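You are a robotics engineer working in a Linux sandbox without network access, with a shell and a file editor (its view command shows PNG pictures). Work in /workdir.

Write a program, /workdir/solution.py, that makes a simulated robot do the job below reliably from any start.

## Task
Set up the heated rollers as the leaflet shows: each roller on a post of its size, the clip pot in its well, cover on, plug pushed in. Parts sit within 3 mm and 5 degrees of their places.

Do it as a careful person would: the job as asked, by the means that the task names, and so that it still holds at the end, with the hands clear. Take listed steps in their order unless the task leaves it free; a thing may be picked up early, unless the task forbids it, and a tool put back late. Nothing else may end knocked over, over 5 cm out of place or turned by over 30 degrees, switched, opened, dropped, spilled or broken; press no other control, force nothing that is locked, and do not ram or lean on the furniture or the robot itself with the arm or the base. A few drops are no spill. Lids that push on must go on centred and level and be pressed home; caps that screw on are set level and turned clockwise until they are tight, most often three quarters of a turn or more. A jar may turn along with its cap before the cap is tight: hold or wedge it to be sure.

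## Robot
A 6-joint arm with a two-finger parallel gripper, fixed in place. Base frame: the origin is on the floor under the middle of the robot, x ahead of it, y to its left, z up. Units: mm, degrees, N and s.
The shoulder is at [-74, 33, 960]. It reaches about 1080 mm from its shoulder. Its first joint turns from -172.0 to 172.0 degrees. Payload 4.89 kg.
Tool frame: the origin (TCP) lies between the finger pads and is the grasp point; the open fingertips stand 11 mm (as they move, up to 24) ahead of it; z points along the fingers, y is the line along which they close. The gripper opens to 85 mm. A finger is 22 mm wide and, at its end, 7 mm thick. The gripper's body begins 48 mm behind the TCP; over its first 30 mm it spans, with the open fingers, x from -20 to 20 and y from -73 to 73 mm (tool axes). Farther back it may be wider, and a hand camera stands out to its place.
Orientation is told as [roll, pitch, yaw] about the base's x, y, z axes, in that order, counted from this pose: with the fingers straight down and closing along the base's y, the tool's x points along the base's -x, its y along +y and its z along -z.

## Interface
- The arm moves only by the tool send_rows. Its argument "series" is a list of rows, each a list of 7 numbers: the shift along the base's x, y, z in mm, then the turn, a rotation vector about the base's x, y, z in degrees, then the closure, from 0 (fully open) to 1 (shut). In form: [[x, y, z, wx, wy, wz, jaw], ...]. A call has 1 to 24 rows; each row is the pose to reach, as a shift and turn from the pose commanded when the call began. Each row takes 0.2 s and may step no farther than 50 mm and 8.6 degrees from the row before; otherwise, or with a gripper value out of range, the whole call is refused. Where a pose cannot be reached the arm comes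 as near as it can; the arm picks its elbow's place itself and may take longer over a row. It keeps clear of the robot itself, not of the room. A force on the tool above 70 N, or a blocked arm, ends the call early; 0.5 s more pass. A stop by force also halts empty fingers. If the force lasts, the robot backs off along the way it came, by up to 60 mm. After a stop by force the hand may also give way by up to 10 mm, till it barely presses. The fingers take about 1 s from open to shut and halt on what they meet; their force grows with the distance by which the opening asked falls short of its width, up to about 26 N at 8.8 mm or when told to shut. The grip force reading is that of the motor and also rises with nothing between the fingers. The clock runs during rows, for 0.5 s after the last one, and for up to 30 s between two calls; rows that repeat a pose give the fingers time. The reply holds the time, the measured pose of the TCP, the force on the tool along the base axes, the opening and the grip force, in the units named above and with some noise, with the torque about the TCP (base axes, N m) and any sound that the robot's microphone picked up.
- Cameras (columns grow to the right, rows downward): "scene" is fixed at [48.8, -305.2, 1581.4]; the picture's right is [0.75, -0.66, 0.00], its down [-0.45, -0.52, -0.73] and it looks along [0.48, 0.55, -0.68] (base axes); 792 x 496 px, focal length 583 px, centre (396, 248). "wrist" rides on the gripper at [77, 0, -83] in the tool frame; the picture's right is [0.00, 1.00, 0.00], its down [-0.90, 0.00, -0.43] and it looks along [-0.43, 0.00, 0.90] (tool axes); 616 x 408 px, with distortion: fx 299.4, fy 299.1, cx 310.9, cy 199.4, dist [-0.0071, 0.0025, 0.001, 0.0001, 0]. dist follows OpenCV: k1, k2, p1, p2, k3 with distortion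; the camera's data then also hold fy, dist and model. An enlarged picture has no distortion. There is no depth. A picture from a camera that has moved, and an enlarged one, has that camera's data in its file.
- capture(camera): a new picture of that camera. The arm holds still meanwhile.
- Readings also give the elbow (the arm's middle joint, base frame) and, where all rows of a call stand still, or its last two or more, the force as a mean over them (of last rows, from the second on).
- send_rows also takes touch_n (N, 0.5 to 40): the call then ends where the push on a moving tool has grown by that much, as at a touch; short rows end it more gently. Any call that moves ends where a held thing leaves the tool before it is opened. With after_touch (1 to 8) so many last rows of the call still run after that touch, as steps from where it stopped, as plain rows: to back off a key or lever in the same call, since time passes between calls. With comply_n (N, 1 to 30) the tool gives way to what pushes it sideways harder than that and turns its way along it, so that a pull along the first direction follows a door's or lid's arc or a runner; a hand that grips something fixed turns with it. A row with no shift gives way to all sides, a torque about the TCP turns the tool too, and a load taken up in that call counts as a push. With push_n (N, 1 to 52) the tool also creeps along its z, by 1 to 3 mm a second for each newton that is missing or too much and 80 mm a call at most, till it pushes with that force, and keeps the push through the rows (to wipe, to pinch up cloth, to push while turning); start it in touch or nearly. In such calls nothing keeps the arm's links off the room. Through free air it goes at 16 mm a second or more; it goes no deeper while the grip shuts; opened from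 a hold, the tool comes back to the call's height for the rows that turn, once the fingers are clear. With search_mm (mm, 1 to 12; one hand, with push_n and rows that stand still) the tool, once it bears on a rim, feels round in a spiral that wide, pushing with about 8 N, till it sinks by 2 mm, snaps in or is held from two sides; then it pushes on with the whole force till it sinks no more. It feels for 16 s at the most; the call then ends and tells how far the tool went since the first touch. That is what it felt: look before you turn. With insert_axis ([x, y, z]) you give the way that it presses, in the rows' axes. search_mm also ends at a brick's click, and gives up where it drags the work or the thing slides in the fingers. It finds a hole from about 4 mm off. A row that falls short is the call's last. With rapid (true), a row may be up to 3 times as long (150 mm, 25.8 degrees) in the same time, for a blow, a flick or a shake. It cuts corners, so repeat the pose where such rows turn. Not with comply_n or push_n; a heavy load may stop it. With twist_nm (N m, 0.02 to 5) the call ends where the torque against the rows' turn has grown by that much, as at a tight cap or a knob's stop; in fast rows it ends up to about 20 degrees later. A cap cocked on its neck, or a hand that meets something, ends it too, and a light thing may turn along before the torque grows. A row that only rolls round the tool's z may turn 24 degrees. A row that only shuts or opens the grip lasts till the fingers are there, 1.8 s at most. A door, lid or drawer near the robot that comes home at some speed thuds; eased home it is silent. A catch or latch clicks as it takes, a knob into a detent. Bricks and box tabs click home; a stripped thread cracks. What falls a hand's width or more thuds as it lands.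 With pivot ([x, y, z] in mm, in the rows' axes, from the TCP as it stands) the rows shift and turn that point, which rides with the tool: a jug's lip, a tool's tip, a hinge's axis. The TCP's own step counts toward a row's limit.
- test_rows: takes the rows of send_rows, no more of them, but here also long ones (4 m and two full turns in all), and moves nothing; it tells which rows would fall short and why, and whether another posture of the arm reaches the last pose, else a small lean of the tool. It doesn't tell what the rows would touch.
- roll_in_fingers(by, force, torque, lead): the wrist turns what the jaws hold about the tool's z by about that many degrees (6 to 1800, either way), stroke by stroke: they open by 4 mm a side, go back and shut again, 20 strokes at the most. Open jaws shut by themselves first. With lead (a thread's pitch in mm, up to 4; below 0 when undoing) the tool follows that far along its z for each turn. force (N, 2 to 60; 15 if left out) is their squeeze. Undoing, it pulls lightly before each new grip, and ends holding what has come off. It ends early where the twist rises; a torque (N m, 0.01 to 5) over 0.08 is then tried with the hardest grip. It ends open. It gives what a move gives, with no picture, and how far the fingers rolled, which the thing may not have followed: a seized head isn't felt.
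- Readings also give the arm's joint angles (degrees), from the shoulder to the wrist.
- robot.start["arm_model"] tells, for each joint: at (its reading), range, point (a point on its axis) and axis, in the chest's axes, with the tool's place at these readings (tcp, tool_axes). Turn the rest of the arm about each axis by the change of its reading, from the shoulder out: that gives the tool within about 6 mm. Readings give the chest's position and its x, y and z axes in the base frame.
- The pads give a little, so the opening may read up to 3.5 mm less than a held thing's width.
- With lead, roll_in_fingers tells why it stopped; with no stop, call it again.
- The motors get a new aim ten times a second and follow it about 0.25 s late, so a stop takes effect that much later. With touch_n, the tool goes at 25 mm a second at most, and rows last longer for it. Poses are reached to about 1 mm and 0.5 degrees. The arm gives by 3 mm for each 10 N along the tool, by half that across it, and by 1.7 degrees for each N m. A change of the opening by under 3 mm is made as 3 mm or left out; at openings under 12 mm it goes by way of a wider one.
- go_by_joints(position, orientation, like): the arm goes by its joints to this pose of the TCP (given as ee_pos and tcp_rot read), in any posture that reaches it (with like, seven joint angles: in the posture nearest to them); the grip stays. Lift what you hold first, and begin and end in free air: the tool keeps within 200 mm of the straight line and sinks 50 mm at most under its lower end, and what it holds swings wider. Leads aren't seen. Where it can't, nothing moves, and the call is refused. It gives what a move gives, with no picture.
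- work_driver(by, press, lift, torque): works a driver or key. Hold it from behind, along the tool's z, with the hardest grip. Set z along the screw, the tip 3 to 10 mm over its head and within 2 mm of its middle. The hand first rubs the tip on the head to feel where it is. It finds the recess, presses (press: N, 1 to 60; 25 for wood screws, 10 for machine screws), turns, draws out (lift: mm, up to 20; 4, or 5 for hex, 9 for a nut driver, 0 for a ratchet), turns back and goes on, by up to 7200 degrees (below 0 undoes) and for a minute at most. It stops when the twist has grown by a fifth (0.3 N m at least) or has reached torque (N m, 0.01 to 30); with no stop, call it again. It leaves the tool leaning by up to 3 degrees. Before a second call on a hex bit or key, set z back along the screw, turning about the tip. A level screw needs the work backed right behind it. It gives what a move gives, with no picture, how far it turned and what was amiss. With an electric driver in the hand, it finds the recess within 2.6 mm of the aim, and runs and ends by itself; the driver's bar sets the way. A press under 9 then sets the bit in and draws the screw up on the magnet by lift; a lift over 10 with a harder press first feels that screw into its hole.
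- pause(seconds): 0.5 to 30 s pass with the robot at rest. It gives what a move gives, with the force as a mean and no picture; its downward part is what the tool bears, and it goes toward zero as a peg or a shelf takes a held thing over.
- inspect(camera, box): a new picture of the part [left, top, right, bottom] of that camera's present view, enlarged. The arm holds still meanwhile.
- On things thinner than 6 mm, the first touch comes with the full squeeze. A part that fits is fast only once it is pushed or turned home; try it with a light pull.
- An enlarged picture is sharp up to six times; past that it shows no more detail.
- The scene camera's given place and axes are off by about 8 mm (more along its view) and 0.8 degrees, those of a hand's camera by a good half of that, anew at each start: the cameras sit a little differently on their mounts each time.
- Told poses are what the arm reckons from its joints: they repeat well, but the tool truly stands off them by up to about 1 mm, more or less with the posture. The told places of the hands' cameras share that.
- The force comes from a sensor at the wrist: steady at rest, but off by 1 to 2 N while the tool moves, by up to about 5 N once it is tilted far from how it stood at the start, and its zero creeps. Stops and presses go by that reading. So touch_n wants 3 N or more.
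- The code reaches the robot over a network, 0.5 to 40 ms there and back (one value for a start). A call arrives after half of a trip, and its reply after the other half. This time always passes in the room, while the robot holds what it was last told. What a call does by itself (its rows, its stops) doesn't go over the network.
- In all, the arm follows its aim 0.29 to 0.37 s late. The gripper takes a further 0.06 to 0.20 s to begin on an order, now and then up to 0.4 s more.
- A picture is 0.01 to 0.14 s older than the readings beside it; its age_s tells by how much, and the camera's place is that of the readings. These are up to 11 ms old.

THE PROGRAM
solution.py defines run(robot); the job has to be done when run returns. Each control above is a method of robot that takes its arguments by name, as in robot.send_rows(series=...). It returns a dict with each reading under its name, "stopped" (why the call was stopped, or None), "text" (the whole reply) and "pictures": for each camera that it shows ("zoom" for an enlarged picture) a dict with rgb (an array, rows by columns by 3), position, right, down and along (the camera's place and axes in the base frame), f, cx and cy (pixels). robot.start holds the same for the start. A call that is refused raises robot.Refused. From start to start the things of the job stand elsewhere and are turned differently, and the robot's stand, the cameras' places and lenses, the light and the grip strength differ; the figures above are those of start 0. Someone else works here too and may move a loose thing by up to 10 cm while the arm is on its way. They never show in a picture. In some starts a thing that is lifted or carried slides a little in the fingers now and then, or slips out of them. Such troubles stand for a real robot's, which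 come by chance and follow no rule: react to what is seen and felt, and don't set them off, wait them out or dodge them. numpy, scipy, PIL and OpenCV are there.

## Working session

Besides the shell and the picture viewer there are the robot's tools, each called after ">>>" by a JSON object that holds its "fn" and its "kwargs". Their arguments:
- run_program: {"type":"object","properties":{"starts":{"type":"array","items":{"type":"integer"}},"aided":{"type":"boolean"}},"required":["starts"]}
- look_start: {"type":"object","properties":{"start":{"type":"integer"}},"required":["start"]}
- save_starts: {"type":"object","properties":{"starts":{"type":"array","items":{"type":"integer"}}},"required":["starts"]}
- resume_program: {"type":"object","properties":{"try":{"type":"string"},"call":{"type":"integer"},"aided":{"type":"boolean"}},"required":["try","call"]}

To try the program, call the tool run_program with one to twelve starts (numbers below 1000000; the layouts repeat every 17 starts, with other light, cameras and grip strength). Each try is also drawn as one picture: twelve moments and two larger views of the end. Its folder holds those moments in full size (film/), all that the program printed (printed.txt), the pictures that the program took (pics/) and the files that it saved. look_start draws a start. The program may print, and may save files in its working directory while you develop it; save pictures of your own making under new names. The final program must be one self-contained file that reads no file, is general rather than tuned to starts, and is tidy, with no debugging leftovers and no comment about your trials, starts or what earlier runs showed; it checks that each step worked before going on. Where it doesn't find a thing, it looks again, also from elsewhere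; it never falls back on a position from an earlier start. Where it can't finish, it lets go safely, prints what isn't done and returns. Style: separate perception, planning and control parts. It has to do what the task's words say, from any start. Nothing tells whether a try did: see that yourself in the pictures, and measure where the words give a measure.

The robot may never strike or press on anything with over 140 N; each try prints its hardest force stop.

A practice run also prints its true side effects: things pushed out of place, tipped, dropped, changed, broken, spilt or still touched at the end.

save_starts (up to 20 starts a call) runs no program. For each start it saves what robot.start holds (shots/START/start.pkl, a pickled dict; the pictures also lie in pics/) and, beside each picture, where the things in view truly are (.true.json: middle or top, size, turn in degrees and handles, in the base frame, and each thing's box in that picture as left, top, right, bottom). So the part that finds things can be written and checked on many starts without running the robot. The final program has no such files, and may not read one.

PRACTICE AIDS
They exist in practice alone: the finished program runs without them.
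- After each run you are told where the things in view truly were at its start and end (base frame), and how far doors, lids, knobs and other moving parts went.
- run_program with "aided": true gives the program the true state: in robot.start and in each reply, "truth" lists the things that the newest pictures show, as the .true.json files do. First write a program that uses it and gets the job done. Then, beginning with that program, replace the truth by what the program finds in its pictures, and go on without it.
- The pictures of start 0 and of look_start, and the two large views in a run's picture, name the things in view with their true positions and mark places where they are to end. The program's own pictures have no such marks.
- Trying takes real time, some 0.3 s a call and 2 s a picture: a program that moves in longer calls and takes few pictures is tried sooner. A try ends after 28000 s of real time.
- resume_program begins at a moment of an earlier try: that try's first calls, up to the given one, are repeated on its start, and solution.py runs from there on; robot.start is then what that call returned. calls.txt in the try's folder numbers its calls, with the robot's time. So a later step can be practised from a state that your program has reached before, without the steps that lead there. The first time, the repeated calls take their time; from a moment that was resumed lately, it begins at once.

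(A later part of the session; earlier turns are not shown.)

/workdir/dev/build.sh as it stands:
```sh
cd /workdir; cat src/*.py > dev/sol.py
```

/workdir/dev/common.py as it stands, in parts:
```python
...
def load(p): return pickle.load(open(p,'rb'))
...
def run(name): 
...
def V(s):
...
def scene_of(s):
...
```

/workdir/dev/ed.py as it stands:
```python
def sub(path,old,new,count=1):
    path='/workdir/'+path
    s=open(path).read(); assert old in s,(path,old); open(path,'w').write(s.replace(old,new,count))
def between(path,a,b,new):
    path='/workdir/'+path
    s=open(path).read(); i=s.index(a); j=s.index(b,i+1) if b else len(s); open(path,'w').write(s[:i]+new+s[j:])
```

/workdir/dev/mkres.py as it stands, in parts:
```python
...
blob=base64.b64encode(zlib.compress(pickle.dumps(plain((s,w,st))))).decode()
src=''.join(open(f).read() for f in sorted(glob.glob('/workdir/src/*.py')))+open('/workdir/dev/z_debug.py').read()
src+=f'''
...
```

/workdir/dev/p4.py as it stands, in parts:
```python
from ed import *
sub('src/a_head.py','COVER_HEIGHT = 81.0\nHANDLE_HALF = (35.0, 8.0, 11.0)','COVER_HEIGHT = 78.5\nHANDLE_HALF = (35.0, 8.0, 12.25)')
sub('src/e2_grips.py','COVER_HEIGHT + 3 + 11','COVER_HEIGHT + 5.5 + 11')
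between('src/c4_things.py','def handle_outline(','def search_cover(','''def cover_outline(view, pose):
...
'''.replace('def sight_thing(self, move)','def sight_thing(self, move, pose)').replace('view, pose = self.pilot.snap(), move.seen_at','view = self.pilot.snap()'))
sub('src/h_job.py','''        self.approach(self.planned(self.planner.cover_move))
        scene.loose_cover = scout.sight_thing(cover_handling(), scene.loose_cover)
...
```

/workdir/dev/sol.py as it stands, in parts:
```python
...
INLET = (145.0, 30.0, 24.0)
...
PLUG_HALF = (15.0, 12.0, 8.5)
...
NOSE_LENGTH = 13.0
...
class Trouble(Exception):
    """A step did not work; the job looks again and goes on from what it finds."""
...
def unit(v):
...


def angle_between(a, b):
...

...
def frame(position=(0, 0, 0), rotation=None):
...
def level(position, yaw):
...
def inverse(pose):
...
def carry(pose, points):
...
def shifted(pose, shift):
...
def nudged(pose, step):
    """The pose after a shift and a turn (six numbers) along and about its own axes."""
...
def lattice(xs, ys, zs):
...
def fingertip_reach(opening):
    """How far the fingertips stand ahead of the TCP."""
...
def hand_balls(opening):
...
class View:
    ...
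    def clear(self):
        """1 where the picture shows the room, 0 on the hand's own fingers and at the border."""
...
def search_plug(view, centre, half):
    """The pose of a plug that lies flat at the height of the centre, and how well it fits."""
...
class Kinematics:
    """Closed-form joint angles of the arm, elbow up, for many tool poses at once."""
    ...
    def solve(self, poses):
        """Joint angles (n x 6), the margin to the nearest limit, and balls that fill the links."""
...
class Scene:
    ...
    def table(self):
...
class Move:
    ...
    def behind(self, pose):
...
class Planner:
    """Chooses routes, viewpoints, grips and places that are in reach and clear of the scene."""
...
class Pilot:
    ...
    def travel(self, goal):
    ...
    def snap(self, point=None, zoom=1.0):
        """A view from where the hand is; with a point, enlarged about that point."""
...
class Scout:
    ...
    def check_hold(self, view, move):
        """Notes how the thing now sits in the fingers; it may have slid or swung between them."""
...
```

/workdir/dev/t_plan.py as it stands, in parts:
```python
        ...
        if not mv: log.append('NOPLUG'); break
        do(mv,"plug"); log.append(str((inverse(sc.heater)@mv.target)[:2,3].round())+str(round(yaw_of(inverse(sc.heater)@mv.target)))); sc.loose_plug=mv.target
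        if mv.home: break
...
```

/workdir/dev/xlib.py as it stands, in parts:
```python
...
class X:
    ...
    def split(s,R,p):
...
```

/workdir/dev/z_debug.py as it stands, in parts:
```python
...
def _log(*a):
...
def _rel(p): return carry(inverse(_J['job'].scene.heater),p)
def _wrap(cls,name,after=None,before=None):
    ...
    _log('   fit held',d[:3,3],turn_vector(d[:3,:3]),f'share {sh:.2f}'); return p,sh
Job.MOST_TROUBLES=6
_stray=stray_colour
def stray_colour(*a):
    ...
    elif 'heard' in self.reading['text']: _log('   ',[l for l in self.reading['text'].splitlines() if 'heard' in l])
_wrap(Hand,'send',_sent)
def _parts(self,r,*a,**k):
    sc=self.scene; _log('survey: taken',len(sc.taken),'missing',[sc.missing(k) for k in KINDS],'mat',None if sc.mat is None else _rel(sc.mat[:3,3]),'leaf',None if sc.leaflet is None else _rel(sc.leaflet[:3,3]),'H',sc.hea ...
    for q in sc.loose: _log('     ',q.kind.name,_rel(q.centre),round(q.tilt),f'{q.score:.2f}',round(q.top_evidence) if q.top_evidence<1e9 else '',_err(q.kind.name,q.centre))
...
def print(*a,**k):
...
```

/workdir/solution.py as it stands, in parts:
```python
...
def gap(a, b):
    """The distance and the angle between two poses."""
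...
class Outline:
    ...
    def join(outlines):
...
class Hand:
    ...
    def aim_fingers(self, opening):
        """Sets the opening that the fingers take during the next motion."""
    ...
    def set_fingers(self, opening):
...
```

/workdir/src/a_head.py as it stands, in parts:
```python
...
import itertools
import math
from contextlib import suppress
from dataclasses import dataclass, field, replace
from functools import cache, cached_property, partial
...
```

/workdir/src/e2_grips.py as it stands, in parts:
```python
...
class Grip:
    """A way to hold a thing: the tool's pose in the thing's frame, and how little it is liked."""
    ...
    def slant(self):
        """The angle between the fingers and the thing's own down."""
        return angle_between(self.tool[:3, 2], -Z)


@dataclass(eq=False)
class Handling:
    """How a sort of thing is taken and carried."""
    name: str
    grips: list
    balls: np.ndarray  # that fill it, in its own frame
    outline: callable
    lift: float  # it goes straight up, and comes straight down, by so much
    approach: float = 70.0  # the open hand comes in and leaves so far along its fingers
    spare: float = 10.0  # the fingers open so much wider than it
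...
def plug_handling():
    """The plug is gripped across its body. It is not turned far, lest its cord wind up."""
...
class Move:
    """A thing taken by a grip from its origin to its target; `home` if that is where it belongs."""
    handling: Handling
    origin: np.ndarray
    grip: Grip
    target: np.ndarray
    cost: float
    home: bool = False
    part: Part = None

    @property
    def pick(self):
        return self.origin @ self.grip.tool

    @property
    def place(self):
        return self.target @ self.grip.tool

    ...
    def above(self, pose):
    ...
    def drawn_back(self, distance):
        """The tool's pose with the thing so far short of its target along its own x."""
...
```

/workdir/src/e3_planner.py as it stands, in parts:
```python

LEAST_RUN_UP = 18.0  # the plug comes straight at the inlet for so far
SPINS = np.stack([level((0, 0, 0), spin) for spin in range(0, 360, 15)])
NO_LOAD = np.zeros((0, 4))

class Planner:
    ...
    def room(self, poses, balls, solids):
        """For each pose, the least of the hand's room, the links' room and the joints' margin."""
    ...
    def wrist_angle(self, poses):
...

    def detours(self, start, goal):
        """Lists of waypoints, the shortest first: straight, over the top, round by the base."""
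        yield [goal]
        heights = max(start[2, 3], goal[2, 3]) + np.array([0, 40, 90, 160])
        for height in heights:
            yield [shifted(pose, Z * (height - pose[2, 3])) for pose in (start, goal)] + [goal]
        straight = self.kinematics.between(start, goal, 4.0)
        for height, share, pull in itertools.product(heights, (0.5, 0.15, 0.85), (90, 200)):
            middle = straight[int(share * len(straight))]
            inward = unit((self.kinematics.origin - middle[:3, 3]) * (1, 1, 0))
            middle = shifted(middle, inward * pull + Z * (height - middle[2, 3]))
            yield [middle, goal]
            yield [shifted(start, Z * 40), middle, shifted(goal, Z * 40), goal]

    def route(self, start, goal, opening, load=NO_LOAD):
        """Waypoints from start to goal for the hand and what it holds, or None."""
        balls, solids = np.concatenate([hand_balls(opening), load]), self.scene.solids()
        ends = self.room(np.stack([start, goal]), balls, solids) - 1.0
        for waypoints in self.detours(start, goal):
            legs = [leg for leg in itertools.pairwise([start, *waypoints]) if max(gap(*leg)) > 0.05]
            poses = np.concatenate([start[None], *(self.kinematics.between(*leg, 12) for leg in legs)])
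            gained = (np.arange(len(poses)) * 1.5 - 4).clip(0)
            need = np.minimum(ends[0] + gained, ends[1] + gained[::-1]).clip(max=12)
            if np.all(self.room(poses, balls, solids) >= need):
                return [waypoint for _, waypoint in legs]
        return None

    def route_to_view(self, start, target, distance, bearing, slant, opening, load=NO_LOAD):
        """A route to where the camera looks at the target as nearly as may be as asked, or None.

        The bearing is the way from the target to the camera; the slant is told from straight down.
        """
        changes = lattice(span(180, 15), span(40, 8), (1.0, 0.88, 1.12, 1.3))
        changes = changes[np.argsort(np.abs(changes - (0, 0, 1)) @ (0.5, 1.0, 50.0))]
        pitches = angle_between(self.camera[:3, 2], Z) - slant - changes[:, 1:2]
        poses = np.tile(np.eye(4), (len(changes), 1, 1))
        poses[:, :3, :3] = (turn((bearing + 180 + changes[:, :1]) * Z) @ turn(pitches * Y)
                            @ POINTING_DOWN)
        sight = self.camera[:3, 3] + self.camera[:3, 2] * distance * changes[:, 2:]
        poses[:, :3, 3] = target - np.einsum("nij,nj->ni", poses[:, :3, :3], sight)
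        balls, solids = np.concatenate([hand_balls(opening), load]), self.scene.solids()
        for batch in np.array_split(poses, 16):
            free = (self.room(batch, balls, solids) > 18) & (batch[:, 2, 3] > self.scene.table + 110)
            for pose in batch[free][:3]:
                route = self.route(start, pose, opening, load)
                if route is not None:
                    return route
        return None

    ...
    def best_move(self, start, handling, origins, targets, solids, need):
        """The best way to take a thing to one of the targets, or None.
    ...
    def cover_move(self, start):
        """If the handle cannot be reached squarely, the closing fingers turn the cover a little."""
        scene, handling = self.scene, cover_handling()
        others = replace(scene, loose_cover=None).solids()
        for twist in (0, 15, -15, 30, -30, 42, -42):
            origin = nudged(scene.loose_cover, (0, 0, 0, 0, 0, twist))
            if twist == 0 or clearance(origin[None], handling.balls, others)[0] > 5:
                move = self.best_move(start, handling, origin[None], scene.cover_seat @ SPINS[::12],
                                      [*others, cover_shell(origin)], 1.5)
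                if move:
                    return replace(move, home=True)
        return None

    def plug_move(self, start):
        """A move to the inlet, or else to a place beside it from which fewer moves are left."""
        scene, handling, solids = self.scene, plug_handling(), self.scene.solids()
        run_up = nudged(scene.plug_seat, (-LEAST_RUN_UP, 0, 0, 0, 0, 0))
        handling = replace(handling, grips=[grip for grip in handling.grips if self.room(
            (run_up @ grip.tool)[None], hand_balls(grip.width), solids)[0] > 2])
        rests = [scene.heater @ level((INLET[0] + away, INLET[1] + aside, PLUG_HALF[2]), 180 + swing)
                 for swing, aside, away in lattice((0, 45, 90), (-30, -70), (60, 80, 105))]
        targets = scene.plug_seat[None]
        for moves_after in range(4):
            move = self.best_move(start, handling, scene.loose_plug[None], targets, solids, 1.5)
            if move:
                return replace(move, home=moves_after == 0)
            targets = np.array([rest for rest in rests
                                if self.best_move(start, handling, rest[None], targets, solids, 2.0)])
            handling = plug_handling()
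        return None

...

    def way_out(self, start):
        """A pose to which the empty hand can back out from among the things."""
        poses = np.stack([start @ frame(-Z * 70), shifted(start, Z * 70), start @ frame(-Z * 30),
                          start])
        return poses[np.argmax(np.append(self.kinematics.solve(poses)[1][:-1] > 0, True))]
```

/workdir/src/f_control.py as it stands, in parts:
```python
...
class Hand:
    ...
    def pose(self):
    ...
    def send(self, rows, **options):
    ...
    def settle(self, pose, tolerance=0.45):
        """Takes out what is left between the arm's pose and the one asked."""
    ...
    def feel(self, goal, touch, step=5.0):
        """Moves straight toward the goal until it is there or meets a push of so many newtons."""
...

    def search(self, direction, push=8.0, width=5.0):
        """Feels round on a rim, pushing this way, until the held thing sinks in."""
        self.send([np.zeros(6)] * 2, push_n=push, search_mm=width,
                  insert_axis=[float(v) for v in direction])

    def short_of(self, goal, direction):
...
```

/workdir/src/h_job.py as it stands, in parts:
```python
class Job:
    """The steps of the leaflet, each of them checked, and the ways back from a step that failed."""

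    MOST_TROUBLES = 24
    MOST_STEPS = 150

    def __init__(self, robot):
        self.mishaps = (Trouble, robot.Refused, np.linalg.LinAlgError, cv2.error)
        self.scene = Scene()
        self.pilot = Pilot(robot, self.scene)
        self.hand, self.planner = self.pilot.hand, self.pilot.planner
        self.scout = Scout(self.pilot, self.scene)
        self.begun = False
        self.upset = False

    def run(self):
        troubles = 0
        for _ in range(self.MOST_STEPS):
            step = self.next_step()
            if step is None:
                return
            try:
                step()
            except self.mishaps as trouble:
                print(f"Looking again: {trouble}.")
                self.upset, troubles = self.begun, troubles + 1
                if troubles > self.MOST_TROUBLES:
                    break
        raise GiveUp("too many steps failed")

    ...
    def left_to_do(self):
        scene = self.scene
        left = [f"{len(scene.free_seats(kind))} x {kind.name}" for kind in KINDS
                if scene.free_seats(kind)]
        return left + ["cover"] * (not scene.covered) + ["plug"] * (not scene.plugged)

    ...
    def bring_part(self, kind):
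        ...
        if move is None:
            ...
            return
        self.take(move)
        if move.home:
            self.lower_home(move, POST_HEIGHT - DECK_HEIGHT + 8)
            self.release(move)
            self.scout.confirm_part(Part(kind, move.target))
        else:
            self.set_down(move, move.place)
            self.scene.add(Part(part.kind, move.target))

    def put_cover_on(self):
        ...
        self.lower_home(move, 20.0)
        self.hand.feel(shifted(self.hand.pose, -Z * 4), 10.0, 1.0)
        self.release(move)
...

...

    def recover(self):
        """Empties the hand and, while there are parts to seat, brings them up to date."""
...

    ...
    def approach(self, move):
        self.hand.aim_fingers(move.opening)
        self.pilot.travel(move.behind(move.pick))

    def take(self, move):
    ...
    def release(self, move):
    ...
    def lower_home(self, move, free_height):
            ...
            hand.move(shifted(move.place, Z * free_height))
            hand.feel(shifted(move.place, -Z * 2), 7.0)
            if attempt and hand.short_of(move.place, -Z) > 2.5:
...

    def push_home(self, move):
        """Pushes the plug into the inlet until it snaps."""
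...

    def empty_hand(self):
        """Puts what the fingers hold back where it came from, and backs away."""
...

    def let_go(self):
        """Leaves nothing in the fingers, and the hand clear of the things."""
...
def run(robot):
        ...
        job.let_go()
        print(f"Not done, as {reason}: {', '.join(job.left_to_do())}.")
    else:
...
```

View /workdir/pics/a.png

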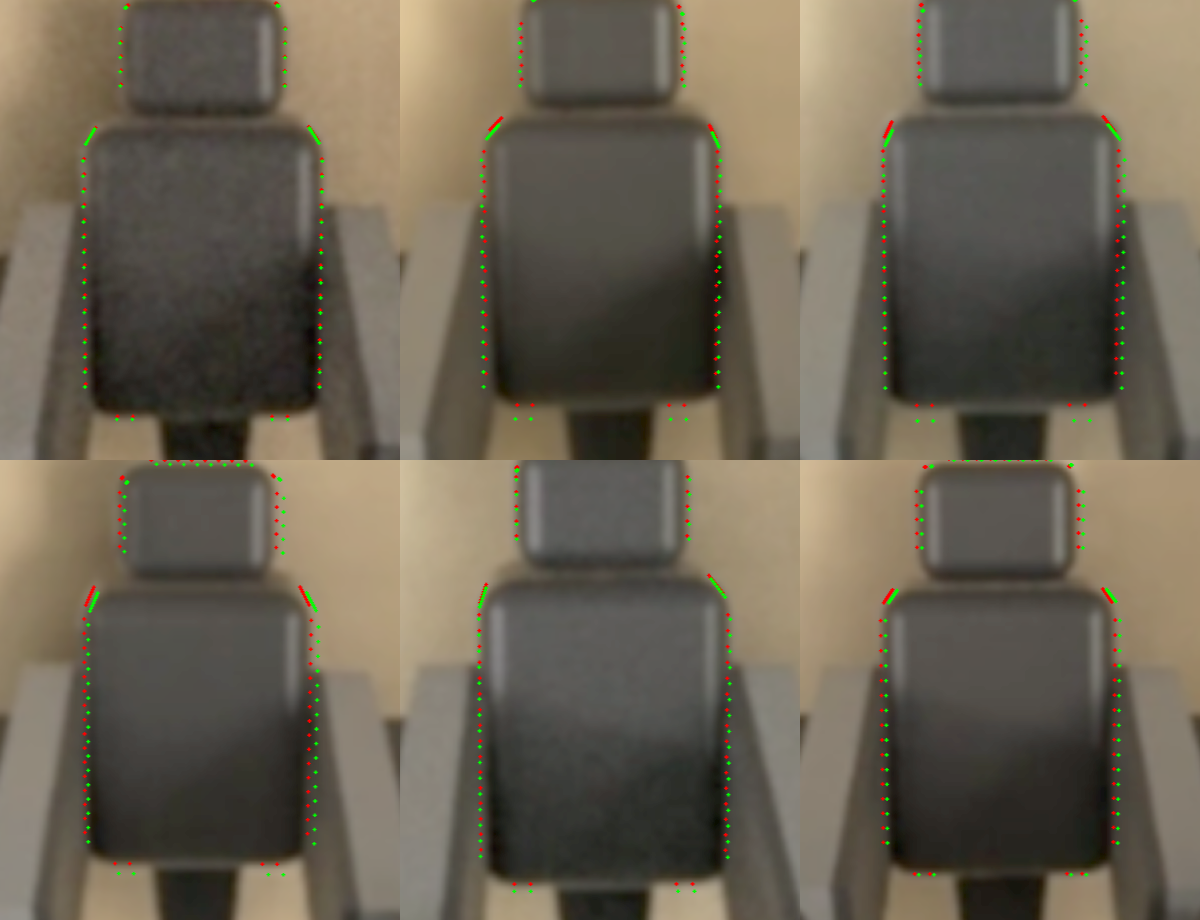

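```bash
cd /workdir/dev && cat > e1.py <<'E'
from ed import *
sub('src/e3_planner.py','''LEAST_RUN_UP = 18.0  # the plug comes straight at the inlet for so far
''','''LEAST_RUN_UP = 18.0  # the plug comes straight at the inlet for so far
DRAG = 30.0  # it is drawn so far along the table to turn it in the fingers
''')
between('src/e3_planner.py','    def detours(','    def route(self','''    def drawn_in(self, pose, pull, rise):
        inward = unit((self.kinematics.origin - pose[:3, 3]) * (1, 1, 0))
        return shifted(pose, inward * pull + Z * rise)

    def detours(self, start, goal):
        """Lists of waypoints, the shortest first: straight, over the top, round by the base."""
        yield [goal]
        heights = max(start[2, 3], goal[2, 3]) + np.array([0, 40, 90, 160])
        for height in heights:
            yield [shifted(pose, Z * (height - pose[2, 3])) for pose in (start, goal)] + [goal]
        straight = self.kinematics.between(start, goal, 4.0)
        for height, share, pull in itertools.product(heights, (0.5, 0.15, 0.85), (90, 200)):
            middle = straight[int(share * len(straight))]
            middle = self.drawn_in(middle, pull, height - middle[2, 3])
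            yield [middle, goal]
            yield [shifted(start, Z * 40), middle, shifted(goal, Z * 40), goal]
        for pull, rise, *backs in itertools.product((90, 30, 200), (30, 110), (0, 90), (0, 90, 160)):
            first, last = (pose @ frame(-Z * back) for pose, back in zip((start, goal), backs))
            height = max(first[2, 3], last[2, 3]) + rise
            yield [first, *(self.drawn_in(pose, pull, height - pose[2, 3]) for pose in (first, last)),
                   last, goal]

''')
between('src/e3_planner.py','    def plug_move(','    def way_out(','''    def plug_rests(self):
        """Poses of the plug on the table that its cord allows, those before the inlet first."""
        places = np.concatenate([lattice((0,), (0,), (85, 65, 45)),
                                 lattice((0, 45, 90), (-50, -70), (70, 85))])
        return np.array([
            self.scene.heater @ level((INLET[0] + away, INLET[1] + aside, PLUG_HALF[2]), 180 + swing)
            for swing, aside, away in places])

    def has_room(self, poses, grip):
        return self.room(poses, hand_balls(grip.width), self.scene.solids()) > 1.5

    def plug_move(self, start):
        """A move to the inlet. If no grip serves at both ends, the grip is changed on the way."""
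        scene, handling, solids = self.scene, plug_handling(), self.scene.solids()
        run_up = nudged(scene.plug_seat, (-LEAST_RUN_UP, 0, 0, 0, 0, 0))
        fitting = [grip for grip in handling.grips if self.has_room(run_up @ grip.tool[None], grip)]

        def best(grips, origins, target):
            return self.best_move(start, replace(handling, grips=grips), origins, target[None],
                                  solids, 1.5)

        if move := best(fitting, scene.loose_plug[None], scene.plug_seat):
            return move
        moves, rests = [], self.plug_rests()
        drag = frame((-DRAG, 0, handling.lift))
        for final in fitting:
            free = rests[self.has_room(rests @ drag @ final.tool, final)]
            last = best([final], free, scene.plug_seat) if len(free) else None
            for grip in handling.grips:
                if last and grip.turns_into(final):
                    move = best([grip], scene.loose_plug[None], last.pick @ inverse(grip.tool))
                    moves.append(move and replace(move, cost=move.cost + last.cost, then=last))
        return min(filter(None, moves), key=lambda move: move.cost, default=None)

    def touch_down(self, move):
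        """A pose near the inlet at which the held plug can be touched to the table."""
        rests = np.concatenate([self.plug_rests(), move.origin[None]])
        poses = rests @ move.grip.tool
        turned = np.abs(self.wrist_angle(poses) - self.wrist_angle(move.place))
        free = self.has_room(poses, move.grip) & (turned < move.handling.most_turn)
        return rests[np.argmax(np.append(free[:-1], True))]

    def run_up(self, move):
        """The tool's pose from which the plug comes at the inlet: as far back as is in reach."""
        poses = np.stack([move.drawn_back(run) for run in (40, 28, LEAST_RUN_UP)])
        return poses[np.argmax(np.append(self.has_room(poses[:-1], move.grip), True))]

''')
sub('src/e3_planner.py','''                if move:
                    return replace(move, home=True)
''','''                if move:
                    return move
''')
sub('src/e2_grips.py','''        return angle_between(self.tool[:3, 2], -Z)

''','''        return angle_between(self.tool[:3, 2], -Z)

    @property
    def tips(self):
        return carry(self.tool, Z * fingertip_reach(self.width))

    def turns_into(self, other):
        """Whether pressing the thing's tail on the table gives the other grip, a little deeper."""
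        return (self.tool[:3, 1] @ other.tool[:3, 1] > 0 and self.tool[0, 2] < other.tool[0, 2]
                and np.linalg.norm(self.tips - other.tips - Z * 3) < 2.5)

''')
sub('src/e2_grips.py','''    """A thing taken by a grip from its origin to its target; `home` if that is where it belongs."""''','''    """A thing taken by a grip from its origin to its target."""''')
sub('src/e2_grips.py','''    home: bool = False
    part: Part = None
''','''    home: bool = True  # the target is where it belongs
    part: Part = None
    then: "Move" = None  # goes on from the target in another grip, without letting go
''')
sub('src/f_control.py','''    def search(self''','''    def nudge(self, shift):
        """Shifts the arm's aim, even against a push, and waits for a steady force reading."""
        stopped = self.send([[*shift, 0, 0, 0]] * 3)
        if stopped:
            raise Trouble(f"a move ended early ({stopped})")

    def press_down(self, goal, drag, most=45.0):
        """Goes down to the goal's height, dragging by so much at each step; then eases off."""
        aim = self.pose
        for _ in range(16):
            left = self.short_of(goal, -Z)
            if left < 0.5 or self.force[2] > most:
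                break
            step = drag - Z * min(3.0, left + 1)
            self.nudge(step)
            aim = shifted(aim, step)
        self.nudge(self.pose[:3, 3] - aim[:3, 3])

    def push_until_snap(self, goal, direction, unloaded, most=30.0):
        """Pushes toward the goal step by step, giving way to forces from the side. It bears down
        a little, so that the thing pushed against keeps its footing. True at a snap."""
        self.sounds.clear()
        for _ in range(14):
            force = self.force - unloaded
            if self.short_of(goal, direction) < 0 or -force @ direction > most:
                break
            aside = force - Z * 1.5 - direction * (force @ direction)
            self.nudge(1.5 * direction + np.clip(0.15 * aside, -1, 1))
            if any("snap" in sound for sound in self.sounds):
                return True
        return False

    def search(self''')
between('src/h_job.py','''        self.take(move)
        if move.home:
            self.push_home(move)''','    def recover(','''        self.take(move)
        if move.then:
            move = self.change_grip(move)
        self.gauge_hold(move)
        self.push_home(move)
        self.release(move)

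''')
between('src/h_job.py','    def push_home(','    def empty_hand(','''    def change_grip(self, move):
        """Draws the plug's low end along the table, pressing, until it lies level in the fingers."""
        hand, after = self.hand, move.then
        drag = after.origin[:3, 0] * DRAG
        self.pilot.travel(after.above(shifted(after.pick, -drag)))
        self.pilot.held = after
        hand.press_down(after.pick, drag / 12)
        hand.move(after.above(hand.pose))
        return after

    def gauge_hold(self, move):
        """Notes how the plug sits in the fingers; its height there is felt against the table."""
        hand, rest = self.hand, self.planner.touch_down(move)
        self.pilot.travel(move.above(rest @ move.grip.tool))
        self.scout.check_hold(self.pilot.snap(), move)
        down = rest @ move.grip.tool
        if not hand.feel(shifted(down, -Z * 8), 4.0, 3.0):
            raise Trouble("the plug does not touch the table")
        hand.nudge(-Z * 2)
        move.grip = Grip(shifted(move.grip.tool, Z * hand.short_of(down, -Z)), move.grip.width)
        hand.move(move.above(hand.pose))

    def push_home(self, move):
        """Pushes the plug into the inlet until it snaps."""
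        hand, inward = self.hand, move.target[:3, 0]
        self.pilot.travel(self.planner.run_up(move))
        hand.feel(move.drawn_back(LEAST_RUN_UP), 6.0)
        hand.settle(move.drawn_back(LEAST_RUN_UP))
        hand.nudge(np.zeros(3))
        unloaded = hand.force
        hand.feel(move.drawn_back(NOSE_LENGTH - 5), 7.0, 2.0)
        if hand.short_of(move.place, inward) > NOSE_LENGTH - 3:
            hand.search(inward, width=4.0)
        if hand.short_of(move.place, inward) <= NOSE_LENGTH - 2:
            if hand.push_until_snap(move.drawn_back(-3), inward, unloaded):
                return
        hand.move(shifted(hand.pose, -inward * (LEAST_RUN_UP + 4 - hand.short_of(move.place, inward))))
        raise Trouble("the plug does not snap in")

''')
sub('src/h_job.py','''            hand.feel(shifted(move.place, -Z * 2), 7.0)''','''            hand.feel(shifted(move.place, -Z * 6), 7.0)''')
sub('src/h_job.py','''self.hand.feel(shifted(self.hand.pose, -Z * 4), 10.0, 1.0)''','''self.hand.feel(shifted(self.hand.pose, -Z * 10), 10.0, 2.0)''')
E
python3 e1.py && sed -i 's/do(mv,"plug"); log.append/do(mv,"plug"); mv.then and (log.append(f"THEN{mv.then.grip.slant:.0f} {mv.grip.tips} {mv.then.grip.tips} {(inverse(sc.heater)@mv.then.origin)[:2,3]} {yaw_of(inverse(sc.heater)@mv.then.origin):.0f}")); log.append("td"+str((inverse(sc.heater)@pl.touch_down(mv.then or mv))[:2,3])); log.append/' t_plan.py && python3 t_plan.py 2>&1 | sed 's/ l\[.*cover/ cover/' && python3 t5.py | grep -v "^ "
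```

```text
0 14.1 cover[0,0,0,w16 c3.7 r12] plug[20,20,20,w24 c12.2 r21] td[230.  30.] [160.  30.]180
1 11.0 cover[0,0,0,w16 c2.9 r12] plug[20,20,20,w24 c11.8 r21] td[230.  30.] [160.  30.]180
2 10.5 cover[0,0,0,w16 c3.1 r12] plug[20,20,20,w24 c12.0 r41] td[230.  30.] [160.  30.]180
3 9.9 cover[0,0,0,w16 c3.6 r12] plug[20,20,20,w24 c12.2 r21] td[230.  30.] [160.  30.]180
4 10.8 cover[0,0,0,w16 c2.9 r12] plug[20,20,20,w24 c12.2 r21] td[230.  30.] [160.  30.]180
5 10.3 cover[0,0,0,w16 c3.8 r12] plug[20,20,20,w24 c11.8 r21] td[230.  30.] [160.  30.]180
6 10.9 cover[0,0,0,w16 c3.0 r12] plug[20,20,20,w24 c11.8 r21] td[230.  30.] [160.  30.]180
7 11.4 cover[50,50,50,w16 c10.7 r12] plug[30,30,8,w24 c39.6 r44] THEN8 [-5.  0.  3.] [-5.    0.   -1.06] [215. -40.] -90 td[230. -40.] [215. -41.]-90
8 11.4 cover[0,0,0,w16 c3.0 r12] plug[20,20,20,w24 c11.8 r21] td[230.  30.] [160.  30.]180
9 9.7 cover[0,0,0,w16 c3.7 r12] plug[20,20,20,w24 c12.0 r21] td[230.  30.] [160.  30.]180
10 9.4 cover[0,0,0,w16 c2.9 r12] plug[20,20,20,w24 c12.2 r21] td[230.  30.] [160.  30.]180
11 10.1 cover[0,0,0,w16 c3.8 r12] plug[20,20,20,w24 c11.8 r21] td[230.  30.] [160.  30.]180
12 9.8 cover[0,0,0,w16 c3.3 r12] plug[15,15,15,w24 c12.3 r21] td[230.  30.] [160.  30.]180
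14 12.3 cover[0,0,0,w16 c3.7 r12] plug[20,20,20,w24 c11.9 r21] td[230.  30.] [160.  30.]180
16 17.6 cover[0,0,0,w16 c2.4 r12] plug[20,20,20,w24 c11.9 r21] td[230.  30.] [160.  30.]180
58 [185.06 118.6  154.96] [220.24 131.65  60.2 ]
False
64 [185.18 119.24 154.96] [203.68 127.51  63.6 ]
False
```

```bash
cd /workdir/dev && cat > t5.py <<'E'
from common import *
S=run('012_start177'); st=load('/workdir/runs/012_start177/data.pkl')['start']
K=Kinematics(st)
for i in (58,60,64,66):
    s=S[i]; sc=scene_of(s); v=V(s); cam=inverse(v.tool)@v.told
    pl=Planner(K,cam,sc); 
    pose,share=search_plug(v,carry(sc.heater,(220,110,0)),170)
    sc.loose_plug=pose
    mv=pl.plug_move(s['tool']); goal=mv.behind(mv.pick); so=sc.solids()
    for op in (85,mv.opening):
        t=time.time(); r=pl.route(s['tool'],goal,op); print(i,op,r and len(r),time.time()-t)
    P=np.stack([goal@frame(-Z*d) for d in range(0,170,12)])
    print(' back',pl.room(P,hand_balls(85),so),pl.room(P,hand_balls(38),so),K.solve(P)[1])
    print(' in',pl.room(np.stack([pl.drawn_in(s['tool'],d,d/3) for d in range(0,100,12)]),hand_balls(85),so))
E
python3 t5.py
```

```text
58 85 None 0.7814488410949707
58 38.0 4 0.30025267601013184
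 back [ 6.6   5.34  4.11  2.9   1.74  9.12 18.23 18.18 18.97 24.31 32.22 40.   40.   40.   40.  ] [ 9.74  8.81 12.48 16.26 20.1  23.47 26.86 32.43 39.67 40.   40.   40.   40.   40.   40.  ] [14.02 16.07 17.88 19.5  20.96 22.27 23.46 24.52 25.47 26.32 27.08 27.74 28.32 28.81 29.21]
 in [24.5  21.24 20.76 24.07 28.07 32.07 36.07 40.   40.  ]
60 85 4 0.31017303466796875
60 38.0 4 0.30852651596069336
 back [ 6.93  5.67  4.44  3.23  2.06  9.28 18.58 18.52 19.3  24.6  32.47 40.   40.   40.   40.  ] [10.1   9.15 12.82 16.6  20.44 23.79 27.18 32.75 39.97 40.   40.   40.   40.   40.   40.  ] [13.93 15.98 17.79 19.41 20.87 22.18 23.36 24.42 25.37 26.22 26.97 27.63 28.2  28.69 29.09]
 in [26.34 26.2  26.06 25.92 25.77 25.62 25.46 25.3  25.14]
64 85 None 0.7717137336730957
64 38.0 4 0.3810906410217285
 back [ 9.1   9.12  9.14  8.69  7.85 13.78 13.84 13.83 17.77 25.32 30.66 30.7  30.53 30.13 29.51] [ 9.09  9.3  10.38 12.23 14.65 16.98 24.06 28.62 28.61 30.4  30.66 30.7  30.53 30.13 29.51] [ 8.25  9.68 10.89 11.93 12.8  13.53 14.13 14.6  14.96 15.2  15.33 15.35 15.26 15.06 14.75]
 in [22.12 21.34 20.91 24.23 28.23 32.23 36.23 40.   40.  ]
66 85 None 0.8254122734069824
66 38.0 4 0.3985867500305176
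 back [ 8.04  8.03  8.02  8.02  7.64 12.98 12.93 13.05 17.56 25.34 29.25 29.22 28.97 28.5  27.79] [ 8.1   8.47  9.76 11.81 14.39 16.93 24.16 27.96 28.62 29.05 29.25 29.22 28.97 28.5  27.79] [ 7.75  9.17 10.37 11.39 12.25 12.96 13.53 13.98 14.31 14.52 14.62 14.61 14.49 14.25 13.89]
 in [31.25 40.   40.   40.   40.   40.   40.   40.   40.  ]
```

```bash
cd /workdir/dev && cat > e2.py <<'E'
from ed import *
between('src/e3_planner.py','    def route(self','    def route_to_view(','''    def route(self, start, goal, opening, load=NO_LOAD):
        """Waypoints from start to goal for the hand and what it holds, or None.

        Away from its ends a route should have ample room; a tighter one is the last resort.
        """
        balls, solids = np.concatenate([hand_balls(opening), load]), self.scene.solids()
        ends = self.room(np.stack([start, goal]), balls, solids) - 1.0
        tight, most_spare = None, 0.0
        for waypoints in self.detours(start, goal):
            legs = [leg for leg in itertools.pairwise([start, *waypoints]) if max(gap(*leg)) > 0.05]
            poses = np.concatenate([start[None], *(self.kinematics.between(*leg, 12) for leg in legs)])
            room, steps = self.room(poses, balls, solids), (np.arange(len(poses)) - 3).clip(0)
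            ample, least = (np.minimum(ends[0] + gain * steps, ends[1] + gain * steps[::-1])
                            .clip(max=cap) for gain, cap in ((1.5, 12), (0.3, 6)))
            if np.all(room >= ample):
                return [waypoint for _, waypoint in legs]
            if np.min(room - least) > most_spare:
                tight, most_spare = [waypoint for _, waypoint in legs], np.min(room - least)
        return tight

''')
sub('src/h_job.py','''        self.hand.aim_fingers(move.opening)
        self.pilot.travel(move.behind(move.pick))''','''        if abs(self.hand.opening - move.opening) > 2:
            self.hand.set_fingers(move.opening)
        self.pilot.travel(move.behind(move.pick))''')
between('src/h_job.py','    MOST_TROUBLES = 24','    def __init__','''    MOST_TROUBLES = 8  # with the same things left to do
    MOST_STEPS = 150

''')
sub('src/h_job.py','''        troubles = 0
''','''        troubles = Counter()
''')
sub('src/h_job.py','''                self.upset, troubles = self.begun, troubles + 1
                if troubles > self.MOST_TROUBLES:''','''                self.upset = self.begun
                troubles[self.left_to_do()] += 1
                if max(troubles.values()) > self.MOST_TROUBLES:''')
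sub('src/h_job.py','''        return left + ["cover"] * (not scene.covered) + ["plug"] * (not scene.plugged)''','''        return ", ".join(left + ["cover"] * (not scene.covered) + ["plug"] * (not scene.plugged))''')
sub('src/h_job.py','''{', '.join(job.left_to_do())}''','''{job.left_to_do()}''')
sub('src/a_head.py','''import math
''','''import math
from collections import Counter
''')
sub('dev/z_debug.py','Job.MOST_TROUBLES=6\n','')
sub('dev/z_debug.py',"_wrap(Hand,'send',_sent)","""_wrap(Hand,'send',_sent)
_wrap(Hand,'nudge',lambda s,r,sh:_log('   nudge',sh,'F',s.force,_rel(s.pose[:3,3])))
_wrap(Job,'gauge_hold',lambda s,r,m:_log('   gauged',m.grip.tips,round(m.grip.slant,1)),lambda s,m:_log('   before',m.grip.tips,round(m.grip.slant,1)))""")
E
python3 e2.py; python3 t5.py | grep -v "^ "; cat > x2.py <<'E'
def exp(job,robot):
    sc=job.scene; sc.loose_plug=None
    job.hand.closure=0.0
    try: job.run()
    except GiveUp as r: job.let_go(); print('gave up',r)
E
python3 mkres.py 012_start177 58 x2.py; grep -n "36[5-9]\.\|37[0-9]\." ../runs/012_start177/calls.txt
```

```text
58 85 4 0.7896857261657715
58 38.0 4 0.3009932041168213
60 85 4 0.3168294429779053
60 38.0 4 0.32062840461730957
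64 85 4 0.8151328563690186
64 38.0 4 0.4229302406311035
66 85 4 0.3771538734436035
66 38.0 4 0.36754870414733887
212:212 365.8 s send_rows
213:213 365.9 s capture
214:214 370.8 s send_rows
215:215 372.1 s send_rows
216:216 372.1 s capture
217:217 375.1 s send_rows
218:218 375.1 s capture
219:219 377.8 s send_rows
```

>>> {"fn": "resume_program", "kwargs": {"try": "012_start177", "call": 218, "aided": true}}

```text
start 177: the program ran to its end; ended at 462 s after 51 calls; force stops 0; side effects: none; picture: runs/014_start177/film.png
truly, at the start (base frame, mm): large hair roller middle [669.0, -72.0, 779.0], turned -143.0 degrees; large hair roller middle [682.0, -141.0, 779.0], turned -90.0 degrees; large hair roller middle [538.0, -195.0, 779.0], turned 103.0 degrees; large hair roller middle [616.0, -208.0, 779.0], turned -90.0 degrees; medium hair roller middle [467.0, -105.0, 771.0], turned 61.0 degrees; medium hair roller middle [603.0, -322.0, 776.0], turned -85.0 degrees; medium hair roller middle [707.0, -292.0, 779.0], turned -173.0 degrees; medium hair roller middle [600.0, -262.0, 779.0], turned -9.0 degrees; small hair roller middle [610.0, -153.0, 779.0], turned -50.0 degrees; small hair roller middle [530.0, -276.0, 779.0], turned -3.0 degrees; small hair roller middle [749.0, -50.0, 779.0], turned 172.0 degrees; small hair roller middle [559.0, -326.0, 775.0], turned -103.0 degrees; clip pot middle [750.0, -200.0, 778.0], turned 65.0 degrees; roller cover middle [671.0, -838.0, 791.0], turned 178.0 degrees; heater plug middle [754.0, -710.0, 748.0], turned 90.0 degrees; roller board middle [655.0, -175.0, 744.0], turned -90.0 degrees
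truly, at the end (base frame, mm): large hair roller middle [652.0, -489.0, 829.0], turned -173.0 degrees; large hair roller middle [651.0, -544.0, 829.0], turned -90.0 degrees; large hair roller middle [651.0, -432.0, 829.0], turned 87.0 degrees; large hair roller middle [651.0, -377.0, 829.0], turned -75.0 degrees; medium hair roller middle [602.0, -544.0, 829.0], turned -173.0 degrees; small hair roller middle [557.0, -544.0, 829.0], turned -80.0 degrees; small hair roller middle [558.0, -489.0, 829.0], turned -19.0 degrees; small hair roller middle [557.0, -432.0, 829.0], turned 126.0 degrees; small hair roller middle [557.0, -376.0, 829.0], turned -43.0 degrees; clip pot middle [605.0, -598.0, 820.0], turned 20.0 degrees; roller cover middle [605.0, -490.0, 841.0], turned 90.0 degrees; heater plug middle [636.0, -644.0, 764.0], turned 3.0 degrees; roller heater middle [605.0, -490.0, 793.0], turned -90.0 degrees; heater cord middle [861.0, -762.0, 776.0]
```

```bash
cd /workdir && cut -c1-200 runs/014_start177/log.txt; grep -n -B14 -A22 "PRINT Looking" runs/012_start175/log.txt | cut -c1-170 | head -90
```

```text
 378.0 #0 look_at_inlet
 378.0    fit track_heater [-0.1  0.3  0. ] [ 0.   0.  -0.3] share 0.90
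 378.0    fit plug_is_in [-0.8 -0.2 -0. ] [0. 0. 0.] share 0.13
 381.4 #1 find_plug
 391.9 #2 sight_thing
 391.9    fit sight_thing [-2.2  0.4 -1.3] [0.  0.  0.2] share 0.86
 391.9 TAKE plug [220.  155.6   8.3] home [215.  -40.8   8.1] slant 30 tilt 30 cost 38.2
 394.7    send 8 {'touch_n': 6.0}  F [-0.7  0.4 -0.4] [220.4 148.5  32.8] 
 397.2    took 24.1
 402.6    nudge [-2.5  0.  -3. ] F [1.2 0.1 1.7] [214.4  -3.5  53.7]
 403.9    nudge [-2.5  0.  -3. ] F [2.1 0.3 2.5] [214.6  -6.   51.3]
 405.2    nudge [-2.5  0.  -3. ] F [3.1 0.5 3.4] [215.   -8.5  48.9]
 406.5    nudge [-2.5  0.  -3. ] F [3.8 0.4 5.1] [215.1 -10.8  46.4]
 407.8    nudge [-2.5  0.  -3. ] F [3.7 0.5 6.2] [215.  -12.7  44.5]
 409.0    nudge [-2.5  0.  -3. ] F [5.4 0.5 8.6] [215.2 -15.4  42.7]
 410.3    nudge [-2.5  0.  -3. ] F [5.3 0.3 9.7] [215.4 -17.3  40.1]
 411.6    nudge [-2.5  0.  -3. ] F [ 6.7  0.3 11.1] [215.4 -18.7  38.7]
 412.9    nudge [-2.5  0.  -3. ] F [ 7.8  0.3 14.5] [215.8 -21.2  37. ]
 414.1    nudge [-2.5  0.  -3. ] F [ 7.9  0.2 16.8] [215.6 -23.1  35.8]
 415.4    nudge [-2.5  0.  -3. ] F [ 9.4 -0.2 18.7] [215.7 -25.4  34.3]
 416.7    nudge [-2.5  0.  -3. ] F [ 8.8 -0.2 21.1] [215.7 -27.8  33.1]
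 418.0    nudge [-2.5  0.  -2.6] F [ 8.8  1.4 22.7] [216.  -29.8  31.7]
 419.2    nudge [ 4.6 -0.9 13.7] F [ 0.9 -0.9  4. ] [216.  -29.5  32.1]
 420.3    before [-5.   0.  -1.1] 7.5
 427.6 #3 gauge_hold
 427.6    fit held [-1.5  0.5 -1.3] [-0.  3.  0.] share 1.00
 430.6    send 13 {'touch_n': 4.0} stopped in row 11: the force on the tool changed by as much  F [1.2 0.3 0.1] [237.  -39.1  32. ] 
 432.0    nudge [-0. -0. -2.] F [ 2.1 -0.1  2.6] [236.8 -39.5  31.9]
 433.1    gauged [-4.   0.5 -0.8] 4.5
 435.5    send 2 {'touch_n': 6.0}  F [ 0.6  0.4 -0.4] [184.5  29.2  46.9] 
 440.0    nudge [0. 0. 0.] F [ 0.4  0.1 -0.6] [184.   29.6  47.6]
 441.8    send 7 {'touch_n': 7.0} stopped in row 7: the force on the tool changed by as much a F [-0.2 -0.7 -0.5] [179.   29.3  48.1] 
 446.6    send 2 {'push_n': 8.0, 'search_mm': 4.0, 'insert_axis': [0.0007904280327999229, 0.999999687611713, 0.0]} stopped in row 2: it sank and bears again, or is held from t F [ 0.8 -5.8 -1. ] [170.
 447.9    nudge [ 0.1  1.5 -0.3] F [ 1.9 -3.7 -0.5] [170.1  29.4  46.7]
 449.2    nudge [ 0.2  1.5 -0.2] F [ 0.8 -5.5  0.7] [170.   29.4  46.7]
 450.5    nudge [ 0.1  1.5 -0. ] F [ 0.6 -8.6  0.3] [169.   29.6  46.8]
 451.8    nudge [ 0.   1.5 -0.1] F [-0.2 -6.   0. ] [167.2  29.7  46.7]
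 453.0     ['heard: snap']
 453.0    nudge [-0.1  1.5 -0.1] F [ 0.7 -6.3 -0.4] [165.9  29.4  46.7]
 453.0    release, off [-0.  -0.1  0.7] [-0.2 -2.9  0.1]
 462.2 #4 look_at_inlet
 462.2    fit track_heater [-0.1 -0.5  0. ] [0.  0.  0.2] share 0.68
 462.2    fit plug_is_in [-0.6 -0.9 -0. ] [0.  0.  1.3] share 0.92
 462.2 real 173 cpu 4
68- 142.8    send 15 {'touch_n': 6.0}  F [-0.7  0.   0.7] [-281.9   12.8   66.1] 
69- 145.3    took 36.7
70- 147.9 #30 line_up
71- 147.9    fit held [0.3 0.3 4.7] [ 0.1  0.2 -0. ] share 0.77
72- 147.9    fit track_heater [-0.8  0.5  0. ] [0.  0.  0.1] share 0.92
73- 149.2 #31 line_up
74- 149.2    fit held [-0.   0.  -0.4] [0.  0.1 0. ] share 0.76
75- 149.2    fit track_heater [ 0.2 -0.1  0. ] [ 0.   0.  -0.1] share 0.94
76- 153.7    send 13 {'touch_n': 7.0}  F [ 1.8 -3.   4.6] [-56.   46.2 120. ] 
77- 153.7    release, off [-0.3 -0.3  0.3] [-0.1  0.1  0.3]
78- 156.4 #32 confirm_part
79- 156.4    fit confirm_part [-0.2 -0.4  0.4] [-0.   0.6 -0. ] share 0.61
80- 158.8 #33 sight_part
81- 158.8    verdict no small roller [-227.7  -62.1   39. ]
82: 158.8 PRINT Looking again: things about the part were moved.
83- 162.4 #34 review_heater
84- 162.4    fit track_heater [-0.  -0.4  0. ] [ 0.  0. -0.] share 0.84
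85- 164.9 #35 survey
86- 167.6 #36 survey
87- 172.2 #37 survey
88- 172.2    verdict no small roller [-348.2  -54.1   39. ]
89- 172.2    verdict no small roller [-282.2  104.9   33.4]
90- 176.5 #38 survey
91- 179.2 #39 survey
92- 183.7 #40 survey
93- 183.7    verdict no small roller [-409.6  137.2   39. ]
94- 183.7    verdict no small roller [-277.3  100.9   39. ]
95- 188.6 #41 survey
96- 191.4 #42 survey
97- 195.9 #43 survey
98- 199.1 #44 survey
99- 201.8 #45 survey
100- 206.4 #46 survey
101- 206.4    verdict no small roller [-228.1  -62.8   39. ]
102- 206.4    verdict no small roller [-347.6  -55.1   39. ]
103- 211.2 #47 survey
104- 214.0 #48 survey
--
209- 391.8 #78 examine
210- 391.8 examined small roller [-277.2  100.7   39. ] axis [0. 0. 1.] 0 0.73 750 moved [-4.5 -5.3  6. ] err[0.1 0.7 0.1] ttilt 0
211- 393.8 #79 sight_part
212- 393.8    sighted [ 0.7 -0.3  0. ] 0.68 err[0.8 0.4 0.1] ttilt 0
213- 393.8 TAKE small roller [-276.9  101.4   39. ] home [-56.8 -47.6  89. ] slant 0 tilt 0 cost 0.1
214- 399.0    send 15 {'touch_n': 6.0}  F [-0.2 -0.4  0.4] [-276.4  101.8   67.3] 
215- 401.5    took 24.8
216- 404.2 #80 line_up
217- 404.2    fit held [-0.   0.6  0.2] [ 0.1  0.1 -0. ] share 0.81
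218- 404.2    fit track_heater [ 0.4  0.6 -0. ] [ 0.   0.  -0.1] share 0.86
219- 408.6    send 13 {'touch_n': 7.0}  F [-0.2 -0.1  3.7] [-56.4 -47.4 117.1] 
220- 408.6    release, off [-0.3  0.3  0.3] [-0.1  0.2 -0. ]
221- 411.0 #81 confirm_part
222- 411.0    fit confirm_part [-0.4  0.2 -0.1] [-0.3  0.6  0. ] share 0.69
223: 411.0 PRINT Looking again: no small roller can be taken.
224- 413.9 #82 review_heater
225- 413.9    fit track_heater [-0.5 -0.3  0. ] [ 0.  0. -0.] share 0.90
226- 415.5 #83 survey
227- 418.2 #84 survey
228- 422.8 #85 survey
229- 425.5 #86 survey
230- 428.3 #87 survey
231- 432.8 #88 survey
232- 432.8 survey: taken 11 missing [0, 0, 0, 0] mat [-314.8   49.7    0. ] leaf [-62.5 215.3   0. ] H [554.8 160.6 740.1] -90.06 mount [ 3.2  3.5  0.3  0.   0.  -0.1]
233- 432.8       clip pot [-331.3  150.2   38. ] 0 0.66 549 err[1.3 0.7 0.1] ttilt 0
234- 432.8       small roller [-410.9  136.8   39. ] 0 0.63 1318 err[1.  1.3 0.1] ttilt 0
235- 435.5 #89 sight_part
236- 435.5    sighted [-0.4 -1.8  0. ] 0.66 err[ 0.7 -0.4  0.1] ttilt 0
237- 435.5 TAKE small roller [-409.2  136.5   39. ] home [-112.8  -47.6   89. ] slant 0 tilt 0 cost 0.5
238- 440.7    send 16 {'touch_n': 6.0}  F [0.  0.  0.4] [-408.9  137.1   66.9] 
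239- 443.2    took 24.8
240- 445.7 #90 line_up
241- 445.7    fit held [0.  0.6 0.5] [ 0.   0.1 -0. ] share 0.75
242- 445.7    fit track_heater [-0.2  0.1  0. ] [0.  0.  0.1] share 0.77
243- 450.2    send 13 {'touch_n': 7.0}  F [ 2.6 -1.7  2.9] [-111.9  -47.3  116.6] 
244- 450.2    release, off [-0.8 -0.   1.1] [-0.1 -0.3 -0. ]
245- 452.7 #91 confirm_part
```

```bash
cd /workdir/dev && python3 - <<'E'
from ed import *
sub('dev/z_debug.py',"_log('   nudge',sh,'F',s.force,_rel(s.pose[:3,3]))","_log('   nudge',sh,'F',s.force,_rel(s.pose[:3,3]),s.pose[:3,2]@_J['job'].scene.heater[:3,:3]*57.3)")
import pickle,glob
for f in sorted(glob.glob('/workdir/runs/01[124]_start*/data.pkl')):
    S=pickle.load(open(f,'rb'))['shots']; T=S[-1]['truth']
    print(f.split('/')[-2],[(t['name'][:11],t['centre'],t['yaw'],t['tilt']) for t in T if 'plug' in t['name'] or t['name']=='roller heater'])
E
python3 mkres.py 012_start177 58 x2.py
```

```text
011_start0 [('heater plug', [585.0, 156.0, 764.0], 1.0, 90), ('roller heat', [555.0, 310.0, 793.0], -90.0, 0)]
011_start14 [('heater plug', [685.0, 106.0, 764.0], 1.0, 90), ('roller heat', [655.0, 260.0, 793.0], -90.0, 0)]
011_start2 [('heater plug', [685.0, -94.0, 764.0], 0.0, 90), ('roller heat', [655.0, 60.0, 793.0], -90.0, 0)]
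011_start4 [('heater plug', [585.0, 156.0, 764.0], 2.0, 90), ('roller heat', [555.0, 310.0, 793.0], -90.0, 0)]
011_start7 [('heater plug', [754.0, -710.0, 748.0], 90.0, 90), ('roller heat', [605.0, -490.0, 793.0], -90.0, 0)]
011_start8 [('heater plug', [585.0, 56.0, 764.0], 1.0, 90), ('roller heat', [555.0, 210.0, 793.0], -90.0, 0)]
012_start171 [('heater plug', [635.0, -144.0, 764.0], 1.0, 90), ('roller heat', [605.0, 10.0, 793.0], -90.0, 0)]
012_start173 [('heater plug', [585.0, 157.0, 764.0], 1.0, 90), ('roller heat', [555.0, 310.0, 793.0], -90.0, 0)]
012_start175 [('heater plug', [585.0, 7.0, 764.0], 1.0, 90), ('roller heat', [555.0, 160.0, 793.0], -90.0, 0)]
012_start176 [('heater plug', [586.0, 7.0, 764.0], 1.0, 90), ('roller heat', [555.0, 160.0, 793.0], -90.0, 0)]
012_start177 [('heater plug', [744.0, -693.0, 748.0], 90.0, 90), ('roller heat', [605.0, -490.0, 793.0], -90.0, 0)]
012_start179 [('heater plug', [635.0, -143.0, 764.0], 0.0, 90), ('roller heat', [605.0, 10.0, 793.0], -90.0, 0)]
012_start180 [('heater plug', [585.0, 157.0, 764.0], 1.0, 90), ('roller heat', [555.0, 310.0, 793.0], -90.0, 0)]
012_start181 [('heater plug', [585.0, 56.0, 764.0], 1.0, 90), ('roller heat', [555.0, 210.0, 793.0], -90.0, 0)]
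012_start182 [('heater plug', [693.0, 278.0, 764.0], 46.0, 90), ('roller heat', [562.0, 365.0, 793.0], -45.0, 0)]
012_start183 [('heater plug', [636.0, 106.0, 764.0], 1.0, 90), ('roller heat', [605.0, 260.0, 793.0], -90.0, 0)]
012_start185 [('heater plug', [636.0, 206.0, 764.0], 1.0, 91), ('roller heat', [605.0, 360.0, 793.0], -90.0, 0)]
012_start186 [('heater plug', [587.0, 228.0, 764.0], 2.0, 90), ('roller heat', [553.0, 381.0, 793.0], -89.0, 0)]
014_start177 [('heater plug', [636.0, -644.0, 764.0], 3.0, 90), ('roller heat', [605.0, -490.0, 793.0], -90.0, 0)]
```

>>> {"fn": "resume_program", "kwargs": {"try": "012_start177", "call": 218, "aided": true}}

```text
start 177: the program ran to its end; ended at 456 s after 47 calls; force stops 0; side effects: none; picture: runs/015_start177/film.png
truly, at the start (base frame, mm): large hair roller middle [669.0, -72.0, 779.0], turned -143.0 degrees; large hair roller middle [682.0, -141.0, 779.0], turned -90.0 degrees; large hair roller middle [538.0, -195.0, 779.0], turned 103.0 degrees; large hair roller middle [616.0, -208.0, 779.0], turned -90.0 degrees; medium hair roller middle [467.0, -105.0, 771.0], turned 61.0 degrees; medium hair roller middle [603.0, -322.0, 776.0], turned -85.0 degrees; medium hair roller middle [707.0, -292.0, 779.0], turned -173.0 degrees; medium hair roller middle [600.0, -262.0, 779.0], turned -9.0 degrees; small hair roller middle [610.0, -153.0, 779.0], turned -50.0 degrees; small hair roller middle [530.0, -276.0, 779.0], turned -3.0 degrees; small hair roller middle [749.0, -50.0, 779.0], turned 172.0 degrees; small hair roller middle [559.0, -326.0, 775.0], turned -103.0 degrees; clip pot middle [750.0, -200.0, 778.0], turned 65.0 degrees; roller cover middle [671.0, -838.0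, 791.0], turned 178.0 degrees; heater plug middle [754.0, -710.0, 748.0], turned 90.0 degrees; roller board middle [655.0, -175.0, 744.0], turned -90.0 degrees
truly, at the end (base frame, mm): large hair roller middle [652.0, -488.0, 829.0], turned -173.0 degrees; large hair roller middle [651.0, -544.0, 829.0], turned -90.0 degrees; large hair roller middle [651.0, -432.0, 829.0], turned 88.0 degrees; large hair roller middle [651.0, -377.0, 829.0], turned -75.0 degrees; medium hair roller middle [602.0, -544.0, 829.0], turned -172.0 degrees; small hair roller middle [558.0, -545.0, 829.0], turned -80.0 degrees; small hair roller middle [558.0, -489.0, 829.0], turned -19.0 degrees; small hair roller middle [558.0, -432.0, 829.0], turned 126.0 degrees; small hair roller middle [557.0, -376.0, 829.0], turned -42.0 degrees; clip pot middle [605.0, -598.0, 820.0], turned 20.0 degrees; roller cover middle [605.0, -490.0, 841.0], turned 90.0 degrees; heater plug middle [636.0, -644.0, 764.0], turned 2.0 degrees; roller heater middle [605.0, -490.0, 793.0], turned -90.0 degrees; heater cord middle [870.0, -756.0, 777.0]
```

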